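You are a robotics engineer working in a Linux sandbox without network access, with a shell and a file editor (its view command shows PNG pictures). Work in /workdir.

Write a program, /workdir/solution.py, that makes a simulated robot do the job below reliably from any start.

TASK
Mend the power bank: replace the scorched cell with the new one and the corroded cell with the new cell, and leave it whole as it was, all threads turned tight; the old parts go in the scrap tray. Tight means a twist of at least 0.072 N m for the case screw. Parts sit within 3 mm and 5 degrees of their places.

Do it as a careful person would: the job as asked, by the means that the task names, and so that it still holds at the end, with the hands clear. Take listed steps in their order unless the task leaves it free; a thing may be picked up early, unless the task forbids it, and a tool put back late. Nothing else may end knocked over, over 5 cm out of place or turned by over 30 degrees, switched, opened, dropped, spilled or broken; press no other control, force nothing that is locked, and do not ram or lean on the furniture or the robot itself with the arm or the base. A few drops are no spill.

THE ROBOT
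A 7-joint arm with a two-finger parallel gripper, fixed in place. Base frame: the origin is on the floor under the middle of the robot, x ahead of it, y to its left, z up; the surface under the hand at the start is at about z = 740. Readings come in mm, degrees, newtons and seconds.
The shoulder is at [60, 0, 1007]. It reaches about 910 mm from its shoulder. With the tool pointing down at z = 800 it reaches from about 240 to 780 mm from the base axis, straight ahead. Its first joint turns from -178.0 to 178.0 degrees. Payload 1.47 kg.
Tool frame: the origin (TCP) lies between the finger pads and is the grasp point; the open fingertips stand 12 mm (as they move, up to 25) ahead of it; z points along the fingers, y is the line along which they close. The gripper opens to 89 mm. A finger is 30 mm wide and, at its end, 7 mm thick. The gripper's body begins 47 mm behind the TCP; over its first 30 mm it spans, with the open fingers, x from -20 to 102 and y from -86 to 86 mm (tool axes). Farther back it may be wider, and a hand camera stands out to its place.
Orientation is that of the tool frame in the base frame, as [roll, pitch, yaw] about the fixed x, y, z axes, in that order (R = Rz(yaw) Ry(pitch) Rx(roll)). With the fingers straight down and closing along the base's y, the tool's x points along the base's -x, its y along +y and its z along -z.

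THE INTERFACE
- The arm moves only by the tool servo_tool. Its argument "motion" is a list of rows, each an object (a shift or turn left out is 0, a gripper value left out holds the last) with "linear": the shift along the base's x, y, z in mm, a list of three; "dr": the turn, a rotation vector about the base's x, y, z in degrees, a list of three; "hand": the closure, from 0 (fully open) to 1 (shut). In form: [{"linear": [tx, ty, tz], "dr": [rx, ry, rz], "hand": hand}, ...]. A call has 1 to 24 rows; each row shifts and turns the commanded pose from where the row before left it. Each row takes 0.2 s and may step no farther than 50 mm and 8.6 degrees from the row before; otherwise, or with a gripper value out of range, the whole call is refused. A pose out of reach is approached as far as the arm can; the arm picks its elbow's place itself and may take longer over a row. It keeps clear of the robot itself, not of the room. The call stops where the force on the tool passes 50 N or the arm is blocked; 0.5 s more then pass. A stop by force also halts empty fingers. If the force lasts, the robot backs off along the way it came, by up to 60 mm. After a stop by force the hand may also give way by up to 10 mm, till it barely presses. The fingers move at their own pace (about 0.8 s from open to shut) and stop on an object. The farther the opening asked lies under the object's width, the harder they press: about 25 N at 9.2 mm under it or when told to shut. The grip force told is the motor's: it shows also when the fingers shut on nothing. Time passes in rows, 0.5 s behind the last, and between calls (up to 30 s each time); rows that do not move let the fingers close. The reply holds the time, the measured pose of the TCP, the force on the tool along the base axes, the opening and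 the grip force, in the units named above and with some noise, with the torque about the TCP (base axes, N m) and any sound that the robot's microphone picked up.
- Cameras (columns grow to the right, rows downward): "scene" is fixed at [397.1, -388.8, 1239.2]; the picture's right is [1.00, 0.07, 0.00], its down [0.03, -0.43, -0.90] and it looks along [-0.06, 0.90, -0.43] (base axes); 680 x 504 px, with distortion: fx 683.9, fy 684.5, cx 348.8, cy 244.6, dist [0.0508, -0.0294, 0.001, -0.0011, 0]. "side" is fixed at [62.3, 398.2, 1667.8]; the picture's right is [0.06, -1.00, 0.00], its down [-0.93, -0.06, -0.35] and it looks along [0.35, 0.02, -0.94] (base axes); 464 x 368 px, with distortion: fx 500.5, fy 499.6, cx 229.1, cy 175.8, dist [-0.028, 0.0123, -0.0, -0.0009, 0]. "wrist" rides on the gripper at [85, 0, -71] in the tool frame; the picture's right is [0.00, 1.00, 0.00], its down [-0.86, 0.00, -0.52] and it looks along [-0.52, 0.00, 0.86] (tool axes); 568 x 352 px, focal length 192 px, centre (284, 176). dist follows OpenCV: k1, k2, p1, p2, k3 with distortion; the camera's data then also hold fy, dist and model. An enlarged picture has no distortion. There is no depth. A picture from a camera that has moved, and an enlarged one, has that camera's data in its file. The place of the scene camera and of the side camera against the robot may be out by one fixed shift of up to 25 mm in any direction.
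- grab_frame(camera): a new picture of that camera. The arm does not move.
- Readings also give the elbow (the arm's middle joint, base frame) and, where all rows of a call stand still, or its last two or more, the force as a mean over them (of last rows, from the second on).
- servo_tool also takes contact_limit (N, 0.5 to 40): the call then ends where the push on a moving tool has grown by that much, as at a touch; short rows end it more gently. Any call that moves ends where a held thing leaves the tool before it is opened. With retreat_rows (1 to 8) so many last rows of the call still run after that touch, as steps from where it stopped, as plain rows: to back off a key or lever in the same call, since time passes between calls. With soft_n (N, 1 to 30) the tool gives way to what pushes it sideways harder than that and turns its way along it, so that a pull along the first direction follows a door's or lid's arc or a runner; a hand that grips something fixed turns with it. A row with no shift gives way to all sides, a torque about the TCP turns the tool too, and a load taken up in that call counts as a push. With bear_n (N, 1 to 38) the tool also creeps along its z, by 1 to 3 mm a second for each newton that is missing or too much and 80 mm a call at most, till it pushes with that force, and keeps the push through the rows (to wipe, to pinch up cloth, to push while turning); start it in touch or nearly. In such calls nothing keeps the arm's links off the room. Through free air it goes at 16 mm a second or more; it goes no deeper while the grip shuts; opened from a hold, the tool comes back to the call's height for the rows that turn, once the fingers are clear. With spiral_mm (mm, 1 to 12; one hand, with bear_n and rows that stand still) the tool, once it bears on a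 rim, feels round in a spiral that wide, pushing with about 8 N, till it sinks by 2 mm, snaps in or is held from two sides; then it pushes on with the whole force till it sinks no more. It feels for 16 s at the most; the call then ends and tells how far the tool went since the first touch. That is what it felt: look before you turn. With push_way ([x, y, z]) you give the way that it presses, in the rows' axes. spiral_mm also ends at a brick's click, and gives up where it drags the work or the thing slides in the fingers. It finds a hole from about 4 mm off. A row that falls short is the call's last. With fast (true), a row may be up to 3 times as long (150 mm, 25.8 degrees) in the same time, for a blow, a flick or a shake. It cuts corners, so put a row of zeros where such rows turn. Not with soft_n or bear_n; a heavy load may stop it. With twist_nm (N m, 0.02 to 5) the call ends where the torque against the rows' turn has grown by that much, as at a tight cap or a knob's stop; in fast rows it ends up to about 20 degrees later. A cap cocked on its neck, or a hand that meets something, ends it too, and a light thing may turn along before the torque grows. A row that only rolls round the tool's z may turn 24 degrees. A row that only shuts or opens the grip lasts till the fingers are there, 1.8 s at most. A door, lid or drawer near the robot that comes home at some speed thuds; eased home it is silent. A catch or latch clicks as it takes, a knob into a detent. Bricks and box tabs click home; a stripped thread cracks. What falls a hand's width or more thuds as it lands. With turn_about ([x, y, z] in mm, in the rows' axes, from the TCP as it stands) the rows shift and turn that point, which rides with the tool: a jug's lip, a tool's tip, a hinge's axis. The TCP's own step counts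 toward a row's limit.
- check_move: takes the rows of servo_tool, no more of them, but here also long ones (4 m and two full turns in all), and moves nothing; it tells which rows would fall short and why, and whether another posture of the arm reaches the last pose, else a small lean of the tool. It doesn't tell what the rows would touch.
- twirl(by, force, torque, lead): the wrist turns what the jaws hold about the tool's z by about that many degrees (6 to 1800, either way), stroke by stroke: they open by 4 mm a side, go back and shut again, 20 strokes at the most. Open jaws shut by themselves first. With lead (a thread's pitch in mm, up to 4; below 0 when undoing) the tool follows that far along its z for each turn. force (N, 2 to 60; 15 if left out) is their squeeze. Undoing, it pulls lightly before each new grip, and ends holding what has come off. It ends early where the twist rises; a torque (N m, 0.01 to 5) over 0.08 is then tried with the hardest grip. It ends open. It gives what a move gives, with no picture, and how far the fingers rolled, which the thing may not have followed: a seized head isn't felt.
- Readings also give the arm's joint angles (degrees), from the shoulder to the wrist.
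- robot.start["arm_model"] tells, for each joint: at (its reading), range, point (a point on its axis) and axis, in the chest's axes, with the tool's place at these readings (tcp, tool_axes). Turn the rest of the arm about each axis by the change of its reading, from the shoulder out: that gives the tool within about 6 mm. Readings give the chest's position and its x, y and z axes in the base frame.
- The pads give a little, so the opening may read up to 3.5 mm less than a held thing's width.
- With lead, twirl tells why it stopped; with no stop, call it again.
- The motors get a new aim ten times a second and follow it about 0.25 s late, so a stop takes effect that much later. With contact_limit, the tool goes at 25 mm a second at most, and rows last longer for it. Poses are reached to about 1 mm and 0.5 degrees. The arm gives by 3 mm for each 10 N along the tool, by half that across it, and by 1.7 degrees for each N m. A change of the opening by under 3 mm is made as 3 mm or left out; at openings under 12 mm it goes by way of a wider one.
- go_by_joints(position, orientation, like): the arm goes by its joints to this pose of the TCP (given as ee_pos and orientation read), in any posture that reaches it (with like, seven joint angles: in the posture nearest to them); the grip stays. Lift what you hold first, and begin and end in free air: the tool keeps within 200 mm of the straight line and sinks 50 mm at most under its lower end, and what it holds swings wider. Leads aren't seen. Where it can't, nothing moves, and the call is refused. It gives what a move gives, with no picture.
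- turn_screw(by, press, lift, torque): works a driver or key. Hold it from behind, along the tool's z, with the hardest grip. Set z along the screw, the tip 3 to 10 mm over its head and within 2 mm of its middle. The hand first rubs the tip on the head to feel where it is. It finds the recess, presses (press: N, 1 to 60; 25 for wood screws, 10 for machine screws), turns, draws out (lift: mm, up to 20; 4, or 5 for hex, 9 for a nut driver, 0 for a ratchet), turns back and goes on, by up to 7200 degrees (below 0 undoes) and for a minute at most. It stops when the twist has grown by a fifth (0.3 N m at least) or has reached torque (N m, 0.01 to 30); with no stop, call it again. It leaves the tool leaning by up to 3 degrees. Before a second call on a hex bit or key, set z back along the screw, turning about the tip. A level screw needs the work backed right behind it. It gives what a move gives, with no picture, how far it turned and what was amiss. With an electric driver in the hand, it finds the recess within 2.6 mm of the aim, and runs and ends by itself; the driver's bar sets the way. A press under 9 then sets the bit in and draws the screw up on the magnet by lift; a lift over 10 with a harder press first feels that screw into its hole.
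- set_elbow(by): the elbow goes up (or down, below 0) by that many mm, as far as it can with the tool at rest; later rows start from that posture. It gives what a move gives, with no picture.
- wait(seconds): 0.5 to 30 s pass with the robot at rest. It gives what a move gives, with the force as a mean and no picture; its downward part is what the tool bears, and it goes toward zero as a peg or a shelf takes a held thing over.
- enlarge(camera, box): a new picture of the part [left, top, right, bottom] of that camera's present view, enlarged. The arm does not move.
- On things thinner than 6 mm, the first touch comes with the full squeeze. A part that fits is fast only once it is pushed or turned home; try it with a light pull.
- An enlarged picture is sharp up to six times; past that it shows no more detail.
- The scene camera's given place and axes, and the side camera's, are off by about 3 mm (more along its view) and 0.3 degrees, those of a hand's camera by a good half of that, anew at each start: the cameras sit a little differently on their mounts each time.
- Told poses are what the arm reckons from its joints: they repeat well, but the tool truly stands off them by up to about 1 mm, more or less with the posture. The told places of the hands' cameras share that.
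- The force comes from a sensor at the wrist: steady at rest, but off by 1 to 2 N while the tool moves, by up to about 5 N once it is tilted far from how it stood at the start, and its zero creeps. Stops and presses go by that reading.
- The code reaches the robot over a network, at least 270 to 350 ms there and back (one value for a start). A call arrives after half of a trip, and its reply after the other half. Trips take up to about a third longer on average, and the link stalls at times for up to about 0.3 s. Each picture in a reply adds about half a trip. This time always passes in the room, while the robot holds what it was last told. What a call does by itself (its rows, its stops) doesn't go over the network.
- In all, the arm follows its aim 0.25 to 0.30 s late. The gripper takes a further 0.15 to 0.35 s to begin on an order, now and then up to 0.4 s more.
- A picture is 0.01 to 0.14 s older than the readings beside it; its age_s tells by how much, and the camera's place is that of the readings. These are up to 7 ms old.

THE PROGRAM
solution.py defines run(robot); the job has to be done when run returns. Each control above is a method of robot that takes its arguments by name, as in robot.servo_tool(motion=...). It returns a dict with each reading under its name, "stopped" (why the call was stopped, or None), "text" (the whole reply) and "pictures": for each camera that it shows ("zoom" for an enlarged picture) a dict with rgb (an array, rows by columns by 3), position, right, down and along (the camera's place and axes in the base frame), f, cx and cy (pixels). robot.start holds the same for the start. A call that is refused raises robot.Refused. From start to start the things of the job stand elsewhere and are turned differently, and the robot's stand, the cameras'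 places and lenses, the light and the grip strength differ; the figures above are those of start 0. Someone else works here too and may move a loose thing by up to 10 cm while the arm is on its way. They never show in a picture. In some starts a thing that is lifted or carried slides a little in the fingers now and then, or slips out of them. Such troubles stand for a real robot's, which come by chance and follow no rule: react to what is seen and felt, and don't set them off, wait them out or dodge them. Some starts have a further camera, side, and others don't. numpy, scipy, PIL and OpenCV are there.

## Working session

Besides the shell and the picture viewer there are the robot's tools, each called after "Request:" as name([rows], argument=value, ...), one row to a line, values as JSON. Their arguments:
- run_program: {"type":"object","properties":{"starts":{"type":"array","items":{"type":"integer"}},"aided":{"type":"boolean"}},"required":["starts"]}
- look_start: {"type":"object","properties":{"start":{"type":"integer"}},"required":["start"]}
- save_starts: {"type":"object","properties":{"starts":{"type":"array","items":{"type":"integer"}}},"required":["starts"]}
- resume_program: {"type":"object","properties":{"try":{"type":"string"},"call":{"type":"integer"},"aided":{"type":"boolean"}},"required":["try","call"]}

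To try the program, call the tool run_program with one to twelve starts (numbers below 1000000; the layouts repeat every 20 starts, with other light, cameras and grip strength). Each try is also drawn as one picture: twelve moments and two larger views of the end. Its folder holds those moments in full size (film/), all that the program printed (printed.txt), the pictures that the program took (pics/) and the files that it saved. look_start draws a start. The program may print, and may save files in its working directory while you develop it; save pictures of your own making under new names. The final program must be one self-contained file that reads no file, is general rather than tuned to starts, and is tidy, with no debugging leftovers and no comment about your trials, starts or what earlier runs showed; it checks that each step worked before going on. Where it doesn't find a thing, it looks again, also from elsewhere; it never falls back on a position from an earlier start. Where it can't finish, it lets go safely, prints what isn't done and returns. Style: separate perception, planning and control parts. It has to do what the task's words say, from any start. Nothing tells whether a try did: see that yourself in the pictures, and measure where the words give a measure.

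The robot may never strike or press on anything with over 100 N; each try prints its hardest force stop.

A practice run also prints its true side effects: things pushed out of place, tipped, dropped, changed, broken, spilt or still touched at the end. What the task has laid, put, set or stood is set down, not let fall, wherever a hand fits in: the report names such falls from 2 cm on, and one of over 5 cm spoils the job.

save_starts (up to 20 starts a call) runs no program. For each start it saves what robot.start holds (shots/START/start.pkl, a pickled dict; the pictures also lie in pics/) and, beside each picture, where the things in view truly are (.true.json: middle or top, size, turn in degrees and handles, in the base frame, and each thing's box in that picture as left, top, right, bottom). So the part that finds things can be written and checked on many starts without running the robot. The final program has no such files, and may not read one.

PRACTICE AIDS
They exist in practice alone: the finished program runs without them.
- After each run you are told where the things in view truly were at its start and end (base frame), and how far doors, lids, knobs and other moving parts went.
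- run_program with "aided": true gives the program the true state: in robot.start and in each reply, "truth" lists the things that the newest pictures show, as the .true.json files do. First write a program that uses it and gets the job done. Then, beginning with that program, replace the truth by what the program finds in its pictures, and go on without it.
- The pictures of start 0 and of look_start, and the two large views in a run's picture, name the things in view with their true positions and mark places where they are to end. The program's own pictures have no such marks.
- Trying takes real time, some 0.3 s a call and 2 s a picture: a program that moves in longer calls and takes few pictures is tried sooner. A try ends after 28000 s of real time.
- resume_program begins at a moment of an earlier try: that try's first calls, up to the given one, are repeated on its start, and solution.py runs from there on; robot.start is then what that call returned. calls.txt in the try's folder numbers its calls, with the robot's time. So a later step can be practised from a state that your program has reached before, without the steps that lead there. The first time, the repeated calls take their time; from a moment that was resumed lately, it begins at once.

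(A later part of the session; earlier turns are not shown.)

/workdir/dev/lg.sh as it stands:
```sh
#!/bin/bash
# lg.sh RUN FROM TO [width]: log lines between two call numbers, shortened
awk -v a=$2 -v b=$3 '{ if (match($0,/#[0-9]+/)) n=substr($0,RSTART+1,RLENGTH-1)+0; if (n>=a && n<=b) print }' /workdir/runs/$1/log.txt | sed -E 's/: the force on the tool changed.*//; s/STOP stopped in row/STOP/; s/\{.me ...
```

```bash
cd /workdir && grep -n "by_hand\|twiddle\|height" runs/043_start99/log.txt | tail -75 | grep "roll\|height " | sed -E 's/ +/ /g; s/ q7.*//' | cut -c1-170 | tail -28; grep -A1 "drive<" runs/043_start99/log.txt | grep -i "text\|twist" | cut -c1-420
```

```text
492:#364 838s roll<twiddle<by_hand [-59.58 0.06 121.5 ] y-156.9 t[ 0.2 -0.1] F [0.1 1.4 0.3] T [-0.191, 0.05, -0.03] g 14.8 0.0
494:#366 843s roll<twiddle<by_hand [-59.58 0.06 121.1 ] y-37.2 t[-0.1 -0.1] F [0.1 1.3 0.6] T [-0.163, 0.036, -0.02] g 9.1 27.4
496:#368 848s roll<twiddle<by_hand [-60.01 0.21 121.2 ] y-156.8 t[ 0.1 -0.1] F [0.2 1.5 0.5] T [-0.191, 0.05, -0.03] g 14.8 0.1
498:#370 852s roll<twiddle<by_hand [-59.58 -0.36 120.8 ] y-37.3 t[-0.1 -0. ] F [0.1 0.9 0.6] T [-0.134, 0.036, -0.04] g 8.8 27.6
500:#372 857s roll<twiddle<by_hand [-60.01 -0.5 121.1 ] y-157.0 t[ 0. -0.1] F [0. 1.3 0.5] T [-0.17, 0.014, -0.03] g 14.8 0.0
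502:#374 862s roll<twiddle<by_hand [-59.58 -0.36 120.8 ] y-37.0 t[-0.1 -0.1] F [0.1 1.2 0.6] T [-0.184, 0.029, -0.04] g 8.8 28.4
504:#376 866s roll<twiddle<by_hand [-60.01 -0.36 121.1 ] y-157.0 t[ 0. -0.1] F [0.1 1.3 0.5] T [-0.17, 0.029, -0.02] g 14.3 0.0
506:#378 871s roll<twiddle<by_hand [-59.65 -0.15 120.8 ] y-37.2 t[-0. -0.] F [0. 1.6 0.3] T [-0.198, 0.014, 0.01] g 8.8 28.4
512: > height -0.10000587607100897
518:#389 898s roll<twiddle<by_hand [ 58.71 -0.9 124. ] y-166.2 t[0. 0.2] F [0.3 1.4 0.3] T [-0.191, 0.064, -0.02] g 16.1 0.0
520:#391 902s roll<twiddle<by_hand [ 59.07 -0.69 123.9 ] y-46.4 t[-0.3 0.1] F [2.3 1.1 0.7] T [-0.191, 0.036, -0.02] g 8.8 27.6
523:#394 909s roll<twiddle<by_hand [ 59. -1.04 124. ] y-166.2 t[-0.2 0. ] F [0.2 1.6 0.4] T [-0.226, 0.043, -0.03] g 14.8 0.1
525:#396 913s roll<twiddle<by_hand [ 58.79 -0.12 123.1 ] y-46.2 t[ 0.1 -0.2] F [0.5 1.8 0.5] T [-0.155, 0.085, -0.03] g 8.8 27.7
527:#398 918s roll<twiddle<by_hand [ 58.71 -0.9 123. ] y-166.0 t[-0.2 -0.1] F [0.3 1.3 0.5] T [-0.17, 0.057, -0.03] g 14.8 0.1
529:#400 923s roll<twiddle<by_hand [ 59. -0.48 122.1 ] y-46.3 t[-0.1 -0.4] F [0.9 1.5 0.7] T [-0.184, 0.085, -0.03] g 8.8 27.7
531:#402 928s roll<twiddle<by_hand [ 58.79 -0.27 122.1 ] y-166.3 t[ 0. -0.] F [0.2 1.6 0.7] T [-0.212, 0.043, -0.03] g 14.8 0.0
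533:#404 933s roll<twiddle<by_hand [ 58.71 -0.34 121.7 ] y-46.1 t[-0.2 -0.3] F [0. 1.4 0.5] T [-0.134, 0.036, -0.04] g 8.8 27.8
535:#406 939s roll<twiddle<by_hand [ 58.64 -0.69 122. ] y-166.1 t[-0.5 0.2] F [0.1 1.4 0.6] T [-0.191, 0.036, -0.03] g 14.8 0.0
537:#408 944s roll<twiddle<by_hand [ 59.21 -0.69 121.7 ] y-46.3 t[-0.4 0. ] F [0.6 1.4 0.6] T [-0.226, 0.057, -0.02] g 8.8 28.0
539:#410 948s roll<twiddle<by_hand [ 58.43 -0.62 121.7 ] y-165.9 t[-0.1 -0. ] F [-0.2 1.1 1. ] T [-0.127, -0.014, -0.03] g 14.8 0.1
541:#412 953s roll<twiddle<by_hand [ 59.21 -0.97 121.3 ] y-46.3 t[-0.2 -0.1] F [1.2 1.3 1.1] T [-0.148, 0.021, -0.03] g 8.8 27.6
543:#414 958s roll<twiddle<by_hand [ 58.71 -0.9 121.1 ] y-166.1 t[-0.3 0. ] F [0. 1.1 0.9] T [-0.148, 0.007, -0.03] g 14.3 0.0
545:#416 962s roll<twiddle<by_hand [ 59.07 -0.41 120.8 ] y-46.4 t[-0.3 0.1] F [0.2 1.3 0.6] T [-0.099, -0.028, -0.03] g 8.8 28.6
547:#418 967s roll<twiddle<by_hand [ 58.29 -1.04 121.3 ] y-166.1 t[-0.4 0.3] F [-0.1 1.1 0.9] T [-0.127, 0.0, -0.03] g 15.6 0.1
549:#420 972s roll<twiddle<by_hand [ 59.35 -0.69 121.1 ] y-46.6 t[-0.1 0.1] F [0.6 1.5 0.8] T [-0.134, -0.007, -0.04] g 8.8 28.1
551:#422 977s roll<twiddle<by_hand [ 59. -0.9 121.4] y-166.3 t[-0.2 0. ] F [-0.1 1. 0.6] T [-0.106, -0.021, -0.03] g 14.8 0.0
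553:#424 982s roll<twiddle<by_hand [ 59.42 -0.62 121. ] y-46.5 t[-0.1 0.1] F [0.3 1.4 0.8] T [-0.149, -0.007, -0.02] g 8.8 27.5
559: > height -5.876070986232662e-06
#454 1071s drive<with_driver<do_up [-60.5   -0.43 178.3 ] y119.0 t[-0.8 -0.3] F [0.  0.7 1.1] T [-0.134, 0.007, -0.04] g 33.5 27.8 q7 -31 q [22, 22, 1] STOP the twist has grown {'turned': 19.0}
   text: t: 1070.7 |  ... 22.0, 129.9, 1.0, 53.7, -30.7] | elbow: [76.9, 28.1, 1303.0] | chest position: [-0.2, 0.0, 1006.8] | chest axes: [[1.0, 0.0, 0.0], [0.0, 1.0, 0.0], [0.0, 0.0, 1.0]] | turned: 19.0 | stopped: the twist has grown
#460 1103s drive<with_driver<do_up [ 59.42   0.37 178.4 ] y121.4 t[-0.6  0.4] F [0.2 0.8 1.9] T [-0.092, 0.036, -0.04] g 33.5 28.1 q7 -47 q [17, 12, -1] STOP the twist has grown {'turned': 19.0}
   text: t: 1103.1 |  ... .7, 125.2, -0.9, 55.1, -47.0] | elbow: [106.0, 24.9, 1299.8] | chest position: [-0.2, 0.0, 1006.8] | chest axes: [[1.0, 0.0, 0.0], [0.0, 1.0, 0.0], [0.0, 0.0, 1.0]] | turned: 19.0 | stopped: the twist has grown
```

```bash
cd /workdir && dev/lg.sh 043_start99 424 470 200 | cut -c1-170; cat dev/x8.py
```

```text
#424 982s roll<twiddle<by_hand [59.42 -0.62 121.] y-46.5 t[-0.1 0.1] F [0.3 1.4 0.8] Tz -0.02 g 8.8 27.5 
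#425 983s open<twiddle<by_hand [59.35 -0.55 121.2] y-46.4 t[-0.1 0.1] F [-0.5 1.3 1.1] Tz -0.03 g 14.3 0.1 
#426 985s rise<twiddle<by_hand [59. -0.9 136.8] y-46.4 t[-0.1 0.1] F [-0.1 1.5 0.8] Tz -0.03 g 14.3 0.1 
#427 990s go<height<by_hand [58.57 -0.48 136.] y74.2 t[-0.1 -0.2] F [0.2 1.2 0.6] Tz -0.03 g 0.0 22.4 
#428 996s feel<height<by_hand [59.14 -0.48 124.3] y74.2 t[-0.1 -0.2] F [-0.2 1.2 1.2] Tz -0.03 g 0.0 21.9 STOP 24
#429 997s rise<height<by_hand [59.21 -0.69 134.] y74.2 t[-0.1 -0.2] F [-0.1 1.2 0.5] Tz -0.04 g 0.0 23.2 
 > height -5.876070986232662e-06
#430 998s go<look_at_cover<with_driver [58.78 -0.83 144.2] y74.2 t[-0.1 -0.2] F [0.1 1.2 0.3] Tz -0.03 g 0.0 22.3 
#431 1000s go<look_at_cover<with_driver [-1.05 -50.73 159.5] y89.9 t[0.1 -0.] F [-0.1 1.3 0.7] Tz -0.03 g 0.0 22.4 
 #432 pic v063 sight<look_at_cover<with_driver f 446
 fit find_resting<sight<look_at_cover ['v063'] x [0.71 -0.1 -0. 0. -0. 0.04] share 0.99
 > find_resting [-0.04 -0.07 40.01] y-0.0 t[0. -0.]
#433 1004s go<look_at_driver<with_driver [250.18 -57.56 149.9] y90.0 t[0.1 0.] F [-0.2 1.1 0.6] Tz -0.03 g 52.8 0.0 
 #434 pic v064 look_at_driver<with_driver<do_up f 488
 > find_cap [245.85 33.34 90.99] y100.9 t[0. 0.]
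#435 1006s go<look_at_driver<with_driver [245.31 -51.69 150.2] y90.0 t[0.2 0.] F [-0.2 1.2 0.5] Tz -0.03 g 52.8 0.0 
 #436 pic v065 look_at_driver<with_driver<do_up f 489
 > find_cap [245.68 33.34 90.99] y100.9 t[0. 0.]
 > choose_hold [('hold', array([0., 0., 82.]), 0), '[250.88 26.28 4.06] y100.8 t[-3.4 4.6]', '[-0.04 -0.07 106.] y180.0 t[0. 0.]']
#437 1009s go<take<pick [243.68 36.07 142.7] y101.0 t[-3.7 4.8] F [-0.2 1.5 0.6] Tz -0.05 g 52.5 0.0 
#438 1010s take<pick<with_driver [243.68 35.93 142.7] y101.0 t[-3.7 4.8] F [-0.3 1.4 0.7] Tz -0.04 g 52.5 0.1 
#439 1014s reach<take<pick [245.8 33.24 88.9] y101.0 t[-3.7 4.8] F [0. 1.6 0.9] Tz -0.06 g 52.8 0.1 
#440 1015s reach<take<pick [246.5 32.81 85.2] y100.8 t[-3.4 4.7] F [0.1 1.6 1.] Tz -0.05 g 52.5 0.1 
#441 1018s open<shut<grasp [246.22 33.09 85.3] y100.8 t[-3.4 4.7] F [0.1 1.5 0.9] Tz -0.05 g 33.5 28.2 
#442 1019s rise<take<pick [246.22 32.81 92.2] y100.9 t[-3.4 4.7] F [0. 1.6 -0.3] Tz -0.05 g 33.5 27.7 
#443 1025s measure_tip<with_driver<do_up [34.93 -60.33 141.9] y168.3 t[-0.5 -0.1] F [0.2 1.2 -0.1] Tz -0.03 g 33.5 27.6 
#444 1029s measure_tip<with_driver<do_up [-0.05 -0.03 205.9] y179.7 t[0. 0.1] F [-0.2 0.9 0.1] Tz -0.03 g 33.5 28.8 
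#445 1035s feel<measure_tip<with_driver [-0.33 0.39 181.5] y179.7 t[0. 0.1] F [-0.1 1.2 0.1] Tz -0.03 g 33.5 27.9 
#446 1037s feel<measure_tip<with_driver [-0.19 0.54 177.5] y179.7 t[0. 0.1] F [-0.3 0.8 1.2] Tz -0.03 g 33.5 28.1 STOP 8
#447 1038s rise<measure_tip<with_driver [-0.33 0.11 180.8] y179.7 t[0. 0.1] F [-0.1 1.3 0.] Tz -0.04 g 33.5 28.3 
 #448 pic v066 measure_tip<with_driver<do_up f 1150
 > find_tip [0.9 -0.4 81.5]
#449 1042s drive<with_driver<do_up [-59.8 -0.71 198.6] y-179.8 t[-0.5 -0.2] F [0.1 0.9 0.1] Tz -0.04 g 33.5 28.1 
#450 1043s drive<with_driver<do_up [-59.94 -0.57 187.8] y-179.9 t[-0.9 -0.4] F [0.3 0.8 0.] Tz -0.04 g 33.5 28.7 
#451 1045s settle<drive<with_driver [-60.01 0.06 188.] y-179.8 t[-1. -0.4] F [0.3 1.1 -0.1] Tz -0.03 g 33.5 28.2 
#452 1047s settle<drive<with_driver [-59.09 -0.01 188.5] y-179.8 t[-0.9 -0.3] F [-0.1 0.9 0.2] Tz -0.04 g 33.5 28.3 
#453 1048s settle<drive<with_driver [-59.8 -0.15 188.2] y179.7 t[-0.5 -0.1] F [0.4 1.1 0.3] Tz -0.04 g 33.5 28.1 
#454 1071s drive<with_driver<do_up [-60.5 -0.43 178.3] y119.0 t[-0.8 -0.3] F [0. 0.7 1.1] Tz -0.04 g 33.5 27.8 STOP the twist has grown {'turned': 19.0}
 text: t: 1070.7 | ... 22.0, 129.9, 1.0, 53.7, -30.7] | elbow: [76.9, 28.1, 1303.0] | chest position: [-0.2, 0.0, 1006.8] | chest axes: [[1.0, 0.0, 0.0], [0.0, 1.0, 0.0],
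#455 1073s rise<drive<with_driver [-59.87 0.49 193.3] y118.9 t[-0.8 -0.3] F [-0.1 1.1 -0.1] Tz -0.04 g 33.5 27.8 
#456 1077s drive<with_driver<do_up [59.42 -0.2 198.4] y179.7 t[-0.5 -0.4] F [-0.1 1. 0.1] Tz -0.04 g 33.5 28.4 
#457 1078s drive<with_driver<do_up [58.5 -0.27 188.7] y-179.9 t[-0.8 -0.4] F [0.1 0.9 0.] Tz -0.04 g 33.5 28.2 
#458 1080s settle<drive<with_driver [58.79 -0.55 188.4] y-179.9 t[-0.8 -0.4] F [0.1 1.1 0.1] Tz -0.04 g 33.5 28.0 
#459 1082s settle<drive<with_driver [59.35 -0.55 188.6] y-179.9 t[-0.8 -0.4] F [0. 1.3 -0.1] Tz -0.05 g 33.5 28.0 
#460 1103s drive<with_driver<do_up [59.42 0.37 178.4] y121.4 t[-0.6 0.4] F [0.2 0.8 1.9] Tz -0.04 g 33.5 28.1 STOP the twist has grown {'turned': 19.0}
 text: t: 1103.1 | ... .7, 125.2, -0.9, 55.1, -47.0] | elbow: [106.0, 24.9, 1299.8] | chest position: [-0.2, 0.0, 1006.8] | chest axes: [[1.0, 0.0, 0.0], [0.0, 1.0, 0.0],
#461 1105s rise<drive<with_driver [59.71 0.51 193.3] y121.3 t[-0.6 0.4] F [0. 1. 0.] Tz -0.04 g 33.5 27.9 
#462 1109s measure_tip<with_driver<do_up [-0.26 0.61 206.] y179.7 t[-0.8 -0.3] F [0.1 0.8 0.] Tz -0.05 g 33.5 27.8 
#463 1115s feel<measure_tip<with_driver [-0.54 0.75 181.3] y179.7 t[-0.8 -0.3] F [0.3 0.8 0.2] Tz -0.05 g 33.5 28.4 
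#464 1117s feel<measure_tip<with_driver [-0.47 1.24 177.5] y179.7 t[-0.8 -0.3] F [-0.1 0.8 1.1] Tz -0.05 g 33.5 28.7 STOP 8
#465 1119s rise<measure_tip<with_driver [-0.4 0.75 180.2] y179.7 t[-0.8 -0.3] F [0.1 0.9 -0.1] Tz -0.04 g 33.5 28.1 
 #466 pic v067 measure_tip<with_driver<do_up f 1150
 > find_tip [1. -0.39 81.49]
#467 1125s lower<put_back<with_driver [146.82 -47.08 123.] y161.5 t[-0.9 -0.] F [0.2 0.8 -0.2] Tz -0.04 g 33.5 28.1 
#468 1129s lower<put_back<with_driver [250.17 27.57 123.1] y100.9 t[-0.7 0.9] F [-0.1 1. -0.1] Tz -0.04 g 33.5 27.7 
#469 1130s reach<lower<put_back [250.03 27.43 123.2] y100.9 t[-0.7 0.9] F [-0.1 1.1 -0.2] Tz -0.04 g 33.5 27.7 
#470 1136s feel<lower<put_back [250.31 27.01 95.3] y100.9 t[-0.7 0.8] F [-0.1 1.3 -0.1] Tz -0.04 g 33.5 27.9 
def _run0(robot):
    run, pic, stage = _which(robot, {(484.,118.): ('028_start56', 54, 'drive-check'), (368.,-151.): ('028_start54', 25, 'mount1'), (320.,570.): ('028_start50', 21, 'scrap1'), (446., 78.): ('028_start53', 38, 'board')})
    go_on(restore(robot, run, pic), stage)
```

```bash
cd /workdir && ls && wc -l src/*.py && cat src/g_job.py
```

```text
dev
log.txt
pics
runs
shots
solution.py
src
src_028
src_038
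src_old
start0
tmp
  221 src/a_geometry.py
  318 src/b_vision.py
  413 src/c_finders.py
  278 src/d_planning.py
  188 src/e_control.py
  526 src/f_skills.py
   86 src/g_job.py
 2030 total
# ======================================================================================================================
# The job
# ======================================================================================================================

class Job:
    def __init__(self, robot):
        self.arm = Arm(robot)
        self.steps = [('finding the things', self.prepare),
                      ('opening the case', self.open_case),
                      ('replacing the scorched cell', lambda: self.replace('scorched')),
                      ('replacing the corroded cell', lambda: self.replace('corroded')),
                      ('closing the case', self.close_case),
                      ('tightening the screws', lambda: self.screws.do_up()),
                      ('the last check', self.check)]
        self.scout = self.bench = self.carrier = self.screws = self.cover = self.board = None
        self.kinds, self.cells, self.spares, self.scrapped = [], [], [], []

    def prepare(self):
        self.scout = scout = Scout(self.arm)
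        self.bench = bench = scout.bench
        self.carrier = Carrier(scout)
        scout.survey()
        scout.calibrate()
        scout.look_at_holder()
        self.cover = bench.add(Cover('cover', bench.case.raised(DECK)))
        self.board = bench.add(Board('board', bench.case.raised(POST_TOP)))
        self.cells = [bench.add(Cell('cell', bench.socket(x))) for x in SOCKETS]
        self.spares = [bench.add(Cell('new cell', bench.holder.nudged((*hole, HOLDER_FLOOR)))) for hole in CELL_HOLES]
        driver = bench.add(Driver('screwdriver', bench.holder.nudged((*DRIVER_HOLE, HOLDER_FLOOR), (0, 0, 90))))
        self.screws = Screws(self.carrier, self.cover, driver)

    def open_case(self):
        self.screws.undo()
        try:
            self.carrier.park(self.cover)
        except Stuck:
            self.scout.look_at_cover(self.cover)
            for x in SCREWS:
                self.screws.by_hand(x, 1, THREAD - 2)
            self.carrier.park(self.cover)
        self.carrier.park(self.board)
        self.scout.look_at_case()
        self.kinds = self.scout.look_at_cells(lambda kinds: kinds.count('scorched') == kinds.count('corroded') == 1)

    def replace(self, kind):
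        k = self.kinds.index(kind)
        old, new = self.cells[k], self.spares.pop(0)
        old.name, old.colour, old.pose = f'{kind} cell', 'dull', self.bench.socket(SOCKETS[k])
        try:
            self.carrier.scrap(old, self.scrapped)
        except Trouble as trouble:
            print(f'Not done: putting the {old.name} in the tray, as {trouble}.')
            self.scout.look_at_cells(lambda kinds: kinds[k] is None)
        self.scrapped.append(old)
        self.carrier.mount(new, SOCKETS[k], SOCKET_FLOOR)

    def close_case(self):
        self.scout.look_at_cells(lambda kinds: all(kind == 'good' for kind in kinds))
        self.carrier.mount(self.board, 0, POST_TOP)
        self.carrier.mount(self.cover, 0, DECK)

    def check(self):
        self.scout.look_at_cover(self.cover)

    def withdraw(self):
        """Takes the hand clear of everything."""
        arm = self.arm
        with suppress(Setback):
            if arm.holding:
                arm.feel(arm.tool.p[2] - TABLE, 1.2)
        with suppress(Setback):
            arm.open(min(WIDEST, arm.gap + 12))
            arm.rise(max(10, TABLE + 230 - arm.tool.p[2]), 12)

    def mend(self):
        try:
            while self.steps:
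                self.steps[0][1]()
                self.steps.pop(0)
        except (Trouble, Setback, self.arm.robot.Refused) as trouble:
            print(f'Stopped: {trouble}. Not done: {", ".join(name for name, _ in self.steps)}.')
        self.withdraw()


def run(robot):
    Job(robot).mend()
```

```bash
cd /workdir && cat src/f_skills.py
```

```text
# ======================================================================================================================
# Control: looking for things
# ======================================================================================================================

def over(frame, x, y, z, yaw=90):
    """The upright tool at a place given in a frame."""
    return frame * Pose.down((x, y, z), yaw)


class Scout:
    """Takes the hand camera to where it sees things, and notes them on the bench."""

    def __init__(self, arm):
        self.arm, self.eyes = arm, Eyes(arm)
        self.bench = Bench(self.locate())

    def locate(self):
        """Finds the fixture: from the fixed cameras first, then from above."""
        def places():
            yield from (pose.p for pose in fixture_candidates(self.eyes.far() + [self.eyes.wide()]))
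            yield from (SHOULDER + turn([0, 0, a]) @ (480, 0, 0) for a in (30, -10, 70, -50))

        for near in places():
            near = within(near, 600)
            self.arm.go(camera_over(near, bearing(near - SHOULDER), LOOKOUT), WIDEST, LOOKOUT - 25)
            view = self.eyes.wide()
            frame = find_fixture(view, near)
            if frame:
                self.eyes.white = table_white(view, frame)
                return frame
        raise Trouble('the power bank is not to be found')

    def overviews(self):
        """Pictures of the whole bench, each from another place."""
        for x, y in ((0, -20), (-160, 70), (160, 70), (-160, -100), (160, -100)):
            self.arm.go(over(self.bench.fixture, x, y, LOOKOUT - TABLE), WIDEST)
            yield self.eyes.wide()

    def survey(self):
        bench = self.bench
        for view in self.overviews():
            bench.table = bench.table or bare_table(view, bench.fixture)
            bench.holder = bench.holder or spot_holder(view, bench.fixture)
            bench.tray = bench.tray or find_tray(view, bench.fixture, 420)
            if bench.holder and bench.tray:
                return
        raise Trouble('the new cells or the scrap tray are not to be found')

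    def calibrate(self):
        """Calibrates the hand camera on the closed bank and feels the height of the cover."""
        arm, bench, views = self.arm, self.bench, []
        for yaw in (90, 180, 0):
            arm.go(over(bench.case, 0, 0, 170, yaw))
            views.append(self.eyes.close(np.vstack([Box.upright(bench.case, FIXTURE_HALF, FIXTURE_TOP, 20).skin(),
                                                    Box.upright(bench.case, COVER_HALF, COVER_TOP, 90).skin()]), 6))
        cameras = [view.camera for view in views]
        _, fixture, case, _ = calibrate(views, cameras, bench.fixture, 3.0)
        top = COVER_TOP + finger_tip(15)
        arm.go(over(case, 0, 0, top + 10), 15)
        touched = arm.feel(20)
        fixture = fixture.at_height(arm.tool.p[2] - top)
        arm.rise(10)
        self.eyes.mount, bench.fixture, bench.case, share = calibrate(views, cameras, fixture, LEVEL)
        if not touched or share < 0.5:
            raise Trouble('the power bank does not look as it should')
        bench.holder, bench.tray = (pose.at_height(bench.fixture.p[2]) for pose in (bench.holder, bench.tray))

    def look_at_holder(self):
        bench = self.bench
        for x, y in ((0, -90), (0, -60), (-30, -45), (30, -75)):
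            near = bench.holder
            self.arm.go(over(near, x, y, 190))
            holder = find_holder(self.eyes.close(Box.upright(near, (80, 90), HOLDER_TOP).skin()), near)
            bench.holder = holder or near
            if holder and length(holder.p - near.p) < 5:
                return
        raise Trouble('the block with the new cells is not to be found')

    def look_at_case(self):
        bench = self.bench
        for x, y in ((0, -60), (-20, -40), (20, -75)):
            self.arm.go(over(bench.case, x, y, 150))
            case = find_case(self.eyes.close(Box.upright(bench.case, CASE_HALF, STANDOFF_TOP, POST_TOP).skin()),
                             bench.case)
            if case:
                bench.case = case
                return
        raise Trouble('the open case does not look as it should')

    def look_at_cells(self, wanted):
        """The kinds of the cells in the sockets, from the first side from which they seem as wanted(kinds)."""
        case = self.bench.case
        for x, yaw in ((0, 90), (0, -90), (25, 90)):
            self.arm.go(over(case, x, 0, 150, yaw))
            kinds = cell_kinds(self.eyes.close(Box.upright(case, (55, 10), POST_TOP, DECK).skin()), self.bench)
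            if wanted(kinds):
                return kinds
        raise Trouble(f'the cells in the case seem to be {kinds}')

    def look_at_cover(self, cover):
        """Measures the cover on the case, and the case by it."""
        for x, y in ((0, -50), (20, -30)):
            self.arm.go(over(cover.pose, x, y, 120))
            if self.sight(cover):
                self.bench.case = Pose.level(cover.pose.p, cover.pose.yaw).at_height(self.bench.fixture.p[2])
                return
        raise Trouble('the cover does not sit on the case')

    def glance_at_tray(self, cells):
        """Looks for the tray from where the hand is; cells in it go along. Returns whether it was seen."""
        bench = self.bench
        tray = find_tray(self.eyes.wide(), bench.tray, 130)
        if tray and length(tray.p - bench.tray.p) > 6:
            for cell in filter(bench.in_tray, cells):
                cell.pose = tray * bench.tray.inv() * cell.pose
            bench.tray = tray
        return tray is not None

    def look_at_tray(self, cells):
        for x, y in ((0, -70), (80, -100), (-80, -100)):
            self.arm.go(over(Pose(self.bench.tray.p, self.bench.fixture.R), x, y, 240))
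            if self.glance_at_tray(cells):
                return
        raise Trouble('the scrap tray is not to be found')

    def look_at_driver(self, driver):
        """Measures how the screwdriver leans in its hole. Returns whether it stands there."""
        holder = self.bench.holder
        hole, yaw = holder((*DRIVER_HOLE, (HOLDER_FLOOR + HOLDER_TOP) / 2)), holder.yaw + 90
        cap = holder((*DRIVER_HOLE, HOLDER_FLOOR + CAP))
        for _ in range(2):
            self.arm.go(camera_over(cap, yaw, TABLE + 150), HANDLE_WIDTH + 20)
            found = find_cap(self.eyes.close(cap, 40), cap, yaw)
            if not found or length((found.p - hole)[:2]) > 12:
                return False
            cap = found.p
        lean = np.degrees(np.cross(UP, unit(cap - hole)))
        driver.pose = Pose(hole - (HOLDER_TOP - HOLDER_FLOOR) / 2 * UP, found.R).swung(lean, hole)
        return True

    def sight(self, part):
        """Measures a part anew from where the hand is. Returns whether it is about where it was thought to be."""
        pose = find_resting([self.eyes.close(part.skin(part.pose), 10)], part, part.pose, self.bench.boxes(part))
        part.pose = pose or part.pose
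        return pose is not None

    def in_hand(self, part, held):
        """A held part's pose in the tool's frame, which was held when last known, or None."""
        pose = self.arm.tool * held
        view = self.eyes.close(np.vstack([part.skin(pose), part.skin(pose.raised(-15))]))
        return find_held(view, part, held, self.bench.boxes(part))

    def circle(self, point, picture):
        """Takes a picture from each of four sides of a point."""
        views, top = [], max(part.skin(part.pose)[:, 2].max() for part in self.bench.parts)
        for pose in circle_round(point, Terrain(self.bench)):
            with suppress(Setback):
                self.arm.go(pose, WIDEST, max(CLEAR, top + 10))
            views.append(picture())
        return views

    def suspects(self, part):
        """Poses at which a lost part may be: round where it was last, back in its hole, then all over the bench."""
        for k, near in enumerate([part.middle, *self.bench.fixture([(0, -60, 0), (-230, 0, 0), (230, -30, 0)])]):
            spots = part.spots(self.circle(near, self.eyes.wide), near, self.bench, 180, 3.0)
            yield from (pose for score, pose in spots[:2] if score > 0.58)
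            if k == 0:
                yield part.rested
            yield from (pose for score, pose in spots[:2] if 0.4 < score <= 0.58)

    def hunt(self, part):
        """Finds a part that is not where it was."""
        for suspect in self.suspects(part):
            near = suspect((0, 0, part.height / 2))
            views = self.circle(near, lambda: self.eyes.close(part.skin(suspect), 25))
            pose = (suspect is part.rested and find_resting(views, part, suspect, self.bench.boxes(part))
                    or find_fallen(views, part, near, self.bench))
            if pose:
                part.pose, part.hunted, part.lost = pose, pose, False
                return
        raise Trouble(f'the {part.name} is not to be found')


# ======================================================================================================================
# Control: moving parts
# ======================================================================================================================

class Carrier:
    """Picks parts up and puts them down. held is the part's pose in the tool's frame."""

    def __init__(self, scout):
        self.scout, self.arm, self.bench = scout, scout.arm, scout.bench
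        self.hold = self.held = None
        self.failed = []

    def persist(self, part, step):
        """Does a step with a part, and after a setback finds the part again and starts the step anew."""
        for _ in range(8):
            try:
                if part.lost:
                    self.scout.hunt(part)
                return step()
            except Setback as setback:
                print(f'The {part.name}: {setback}.')
                self.let_go(part)
                part.lost = True
        raise Trouble(f'the {part.name} could not be handled')

    def over_part(self, part, tool):
        """The tool raised, if need be, till the hand clears the part."""
        return tool.raised(max(0, part.skin(part.pose)[:, 2].max() + 15 - tool(hand_points(0))[:, 2].min()))

    def pick(self, part, places, choice):
        """Takes the part in a hold of this choice that suits one of the places, and returns that place.

        Where there is none, it first sets the part down in a handier way.
        """
        for _ in range(5):
            terrain = Terrain(self.bench, part)
            plan = choose_hold(part, choice, places, terrain, self.failed)
            if plan:
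                return self.take(part, *plan)
            plan = next(filter(None, (choose_hold(part, any_holds(part), stops, terrain, self.failed)
                                      for stops in stopovers(self.bench, part, terrain))), None)
            if not plan:
                break
            self.set_down(part, self.take(part, *plan))
            self.scout.hunt(part)
        self.failed.clear()
        raise Setback('there is no way to grip it')

    def take(self, part, hold, pose, place):
        """Grips the part and lifts it a little. Returns the place."""
        sure = part.pose is part.hunted or isinstance(part, Driver)
        arm, self.hold, part.pose, part.rested = self.arm, hold, pose, pose
        self.failed.append(pose * hold.tool)
        arm.go(self.over_part(part, (pose * hold.tool).nudged((0, 0, -APPROACH))), hold.opening)
        if not sure and not self.scout.sight(part):
            self.failed.pop()
            raise Setback('it is not where it was')
        grip, empty = part.pose * hold.tool, arm.force[2]
        start = grip.nudged((0, 0, -APPROACH))
        arm.move(drawn_in(start.at_height(arm.aim.p[2])))
        arm.reach(start, grip.nudged((0, 0, -3)), step=5, contact_limit=4)
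        arm.reach(grip)
        arm.grasp(hold.width)
        self.failed.pop()
        self.held = hold.tool.inv().shifted(arm.tool.inv()(grip.p) * [1, 0, 1])
        arm.rise(7, 3)
        if isinstance(part, Cover) and empty - arm.force[2] > 2.0:
            arm.feel(10)
            self.release(part, part.pose)
            raise Stuck('the cover does not come off')
        return place

    def carry(self, part, place, margin=12.0):
        """Takes the held part low over the bench to a little above the place."""
        arm = self.arm
        points = np.vstack([part.skin(self.held, 4), hand_points(arm.gap)])
        arm.travel(low_route(Terrain(self.bench, part), points, arm.aim, place * self.held.inv(), arm.wrist, margin))

    def check_grip(self, part):
        """Looks whether the part has slid in the fingers."""
        seen = self.scout.in_hand(part, self.held)
        if seen is None:
            self.arm.rest()
            raise Setback('it has moved too far in the fingers')
        if np.abs(part.skin(seen) - part.skin(self.held)).max() > 2:
            self.held = seen

    def lower(self, part, place, slack, check):
        """Lowers the part till it bears. Where that is too early, it checks the grip and feels round for the way in."""
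        arm = self.arm
        for width in (0, 4, 4, 7):
            self.carry(part, place)
            goal = place * self.held.inv()
            arm.reach(goal.at_height(arm.aim.p[2]))
            if not arm.feel(arm.aim.p[2] - goal.p[2] + 8, 1.2):
                raise Setback('nothing bears it')
            if width and arm.tool.p[2] - goal.p[2] > slack:
                arm.spiral(width)
            if arm.tool.p[2] - goal.p[2] <= slack:
                return
            arm.rise(5)
            check(part)
        raise Setback('it does not go into its place')

    def release(self, part, place):
        self.arm.open(self.hold.opening)
        part.pose, part.rested, self.held = place, place, None
        self.arm.move(drawn_in(self.over_part(part, self.arm.aim)), step=8)

    def put(self, part, place, slack=2.5):
        self.lower(part, place, slack, self.check_grip)
        self.release(part, place)
        if not self.scout.sight(part):
            raise Setback('it did not stay where it was put')

    def set_down(self, part, place):
        """Puts the held part on the table."""
        self.carry(part, place.raised(15))
        self.check_grip(part)
        self.lower(part, place, 5, self.check_grip)
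        self.release(part, place)

    def let_go(self, part):
        """Frees the hand. What it still holds is set down first; the screwdriver at a slant, so that it lies down."""
        arm = self.arm
        with suppress(Setback):
            for place in table_places(self.bench, part, (60, 30), count=1) if arm.holding else ():
                slanted = Pose.down(place.p, place.yaw).nudged((0, 0, 0), (0, 55, 0))
                pose = (slanted if isinstance(part, Driver) else arm.tool) * self.held
                self.carry(part, pose.shifted(place.p - 100 * UP - pose((0, 0, part.height / 2))))
        with suppress(Setback):
            if arm.holding:
                arm.feel(arm.tool.p[2] - TABLE, 1.2)
        if self.held:
            part.pose, self.held = arm.tool * self.held, None
        if self.hold:
            arm.open(max(arm.gap, self.hold.opening))
        arm.rise(max(10, CLEAR + 25 - arm.tool.p[2]))

    def park(self, part):
        """Sets the cover or the board aside on the table."""
        def step():
            if self.bench.on_table(part.pose):
                return
            places = table_places(self.bench, part, part.half, 270 if isinstance(part, Cover) else 170)
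            self.set_down(part, self.pick(part, places, holds(part)))
            if not self.scout.sight(part):
                raise Setback('it did not stay where it was put')

        self.persist(part, step)

    def scrap(self, cell, others):
        """Puts a cell in the tray, and follows the tray if it has moved meanwhile."""
        def step():
            if bench.in_tray(cell):
                return
            scout.look_at_tray(others)
            place = self.pick(cell, tray_places(bench, cell), any_holds(cell))
            for _ in range(3):
                tray = bench.tray
                self.carry(cell, place.raised(TRAY_TOP + 6))
                if not scout.glance_at_tray(others):
                    self.arm.rise(90, 15)
                    if not scout.glance_at_tray(others):
                        raise Setback('the tray is gone')
                if bench.tray is tray:
                    break
                place = free_pose(cell, self.hold, tray_places(bench, cell), Terrain(bench, cell))
                if place is None:
                    raise Setback('this grip does not reach into the tray')
            self.put(cell, place, 20)

        bench, scout = self.bench, self.scout
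        self.persist(cell, step)

    def mount(self, part, x, z):
        """Puts a part in its place in the case, given in the case's frame. The grip is checked in front of it."""
        def step():
            if part.sits_at(self.bench.case.nudged((x, 0, z))):
                return
            self.scout.look_at_case()
            place = self.pick(part, [self.bench.case.nudged((x, 0, z))], holds(part))
            self.carry(part, place.shifted(self.bench.case.R @ (0, -58, 50 - z)))
            self.check_grip(part)
            self.put(part, place)

        self.persist(part, step)


# ======================================================================================================================
# Control: the screws
# ======================================================================================================================

class Screws:
    """Turns the two screws of the cover: with the fingers while they run freely, with the screwdriver where not."""

    STROKE, TIGHT = 240.0, 0.2

    def __init__(self, carrier, cover, driver):
        self.carrier, self.scout, self.arm, self.bench = carrier, carrier.scout, carrier.arm, carrier.bench
        self.cover, self.driver = cover, driver

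    def above(self, x, z):
        """The tool over a screw with its wrist in the middle of its range and its fingertips z over the cover."""
        goal = over(self.bench.case, x, 0, COVER_TOP + z)
        return goal.nudged((0, 0, 0), (0, 0, -wrist_after(self.arm.wrist, self.arm.aim, goal)))

    def height(self, x):
        """How far a screw stands out of its seat, by touch."""
        seated = self.above(x, HEAD_HEIGHT + finger_tip(0))
        self.arm.go(seated.raised(THREAD + 7), 0, COVER_TOP + TABLE + 12)
        self.arm.feel(THREAD + 9)
        height = self.arm.tool.p[2] - seated.p[2]
        self.arm.rise(10)
        return height

    def twiddle(self, x, way, height, strokes):
        """Turns a screw that stands out by height with the fingers: way 1 undoes it, -1 does it up."""
        arm, lead = self.arm, way * PITCH * self.STROKE / 360
        levels = np.clip(height - 1.8 + lead * np.arange(strokes), 0.4, 3.0)
        goal = self.above(x, finger_tip(HEAD_WIDTH))
        arm.go(goal.raised(16), 16, COVER_TOP + TABLE + 12)
        arm.move(goal.raised(levels[0] + 2), step=4, contact_limit=4)
        arm.move(goal.raised(levels[0]))
        arm.settle(goal.raised(levels[0]))
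        for k, level in enumerate(levels):
            arm.roll(-way * self.STROKE / (1 if k else 2), goal.p[2] + level - arm.aim.p[2])
            before = arm.force
            arm.shut(HEAD_WIDTH)
            arm.roll(way * self.STROKE, 0.6 * lead)
            push = (arm.force - before) * [1, 1, 0]
            arm.open(15)
            if length(push) > 1.5:
                arm.move(arm.aim.shifted(min(0.15, 0.7 / length(push)) * push))
        arm.rise(16, 5)

    def by_hand(self, x, way, height):
        """Turns a screw till it is free or seated. Returns how far it still has to go."""
        end = THREAD if way > 0 else 0.0
        for _ in range(3):
            before, strokes = height, abs(end - height) / PITCH * 360 / self.STROKE
            try:
                self.twiddle(x, way, height, max(1, int(strokes + 1.8 if way > 0 else strokes)))
            except Setback as setback:
                print(f'A screw: {setback}.')
                self.arm.open(16)
                self.arm.rise(20, 5)
                self.scout.look_at_cover(self.cover)
                before = -way * THREAD + end
            height = self.height(x)
            if way * (end - height) < 0.7 or way * (height - before) < 0.7:
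                break
        return way * (end - height)

    def undo(self):
        for x in SCREWS:
            left = self.by_hand(x, 1, 0.0)
            if left > 1.5:
                self.with_driver([x], -1)
                left = self.by_hand(x, 1, THREAD - left)
            if left > 1.5:
                raise Trouble('a screw does not come undone')

    def do_up(self):
        self.scout.look_at_cover(self.cover)
        for x in SCREWS:
            self.by_hand(x, -1, THREAD)
        self.with_driver(SCREWS, 1)

    def upright(self, x, z):
        """The screwdriver's pose with its tip z over the cover, and the hand camera looking along the cover."""
        return self.bench.case.nudged((x, 0, COVER_TOP + z), (0, 0, 180))

    def measure_tip(self, driver):
        """Finds the held screwdriver's tip: how far out by a touch on the cover, and where across in a picture."""
        arm, carrier, pads = self.arm, self.carrier, np.array([0, 0, 12.0])
        for x in (0, -8, 8):
            carrier.carry(driver, self.upright(x, 10), 28)
            if not arm.feel(45, 1.0):
                raise Setback('its tip is not to be felt')
            reach = (arm.tool.inv() * self.bench.case)((x, 0, COVER_TOP))[2]
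            arm.rise(3)
            tip = find_tip(self.scout.eyes.close(arm.tool((0, 0, reach)), 18), reach)
            if tip is not None:
                lean = np.degrees(np.cross(carrier.held.R[:, 2], unit(pads - tip)))
                carrier.held = Pose(tip, turn(lean) @ carrier.held.R)
                return
        raise Setback('its tip is not to be seen')

    def drive(self, x, way):
        """Tightens a screw (way 1) or breaks it loose (way -1) with the held screwdriver."""
        arm, carrier = self.arm, self.carrier
        for k in range(6):
            if k:
                self.measure_tip(self.driver)
            start = self.upright(x, HEAD_HEIGHT + 7)
            carrier.carry(self.driver, start)
            goal = start * carrier.held.inv()
            arm.move(goal, step=5)
            arm.settle(goal, 0.4)
            arm.call('turn_screw', by=720 if way > 0 else -150, press=10, lift=4, torque=self.TIGHT * (1.5 - way / 2))
            arm.forget_aim()
            tip = self.upright(x, HEAD_HEIGHT - RECESS).inv()((arm.tool * carrier.held).p)
            tight = 'twist' in arm.stopped and tip[2] < 1.6 and length(tip[:2]) < 4
            arm.rise(15, 3)
            if tight or way < 0:
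                return
        raise Trouble('a screw does not get tight')

    def with_driver(self, screws, way):
        """Fetches the screwdriver, drives the screws and puts it back."""
        carrier, driver, left = self.carrier, self.driver, list(screws)
        hole = self.bench.holder.nudged((*DRIVER_HOLE, HOLDER_FLOOR), (0, 0, 100))

        def put_back(place, check):
            carrier.lower(driver, place, 5, check)
            carrier.release(driver, place)
            if not self.scout.look_at_driver(driver):
                raise Setback('it did not stay in its hole')

        def step():
            if length(driver.pose.p - hole.p) > 15:
                place = carrier.pick(driver, [hole], any_holds(driver))
                carrier.carry(driver, place.raised(HOLDER_TOP + 10))
                carrier.check_grip(driver)
                put_back(place, carrier.check_grip)
            if not left:
                return
            self.scout.look_at_cover(self.cover)
            if not self.scout.look_at_driver(driver):
                raise Setback('it is not in its hole')
            carrier.pick(driver, [self.upright(0, 10)], holds(driver))
            home = Pose.level(hole.p, driver.pose.yaw)
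            self.measure_tip(driver)
            while left:
                self.drive(left[0], way)
                left.pop(0)
            self.measure_tip(driver)
            put_back(home, self.measure_tip)

        carrier.persist(driver, step)
```

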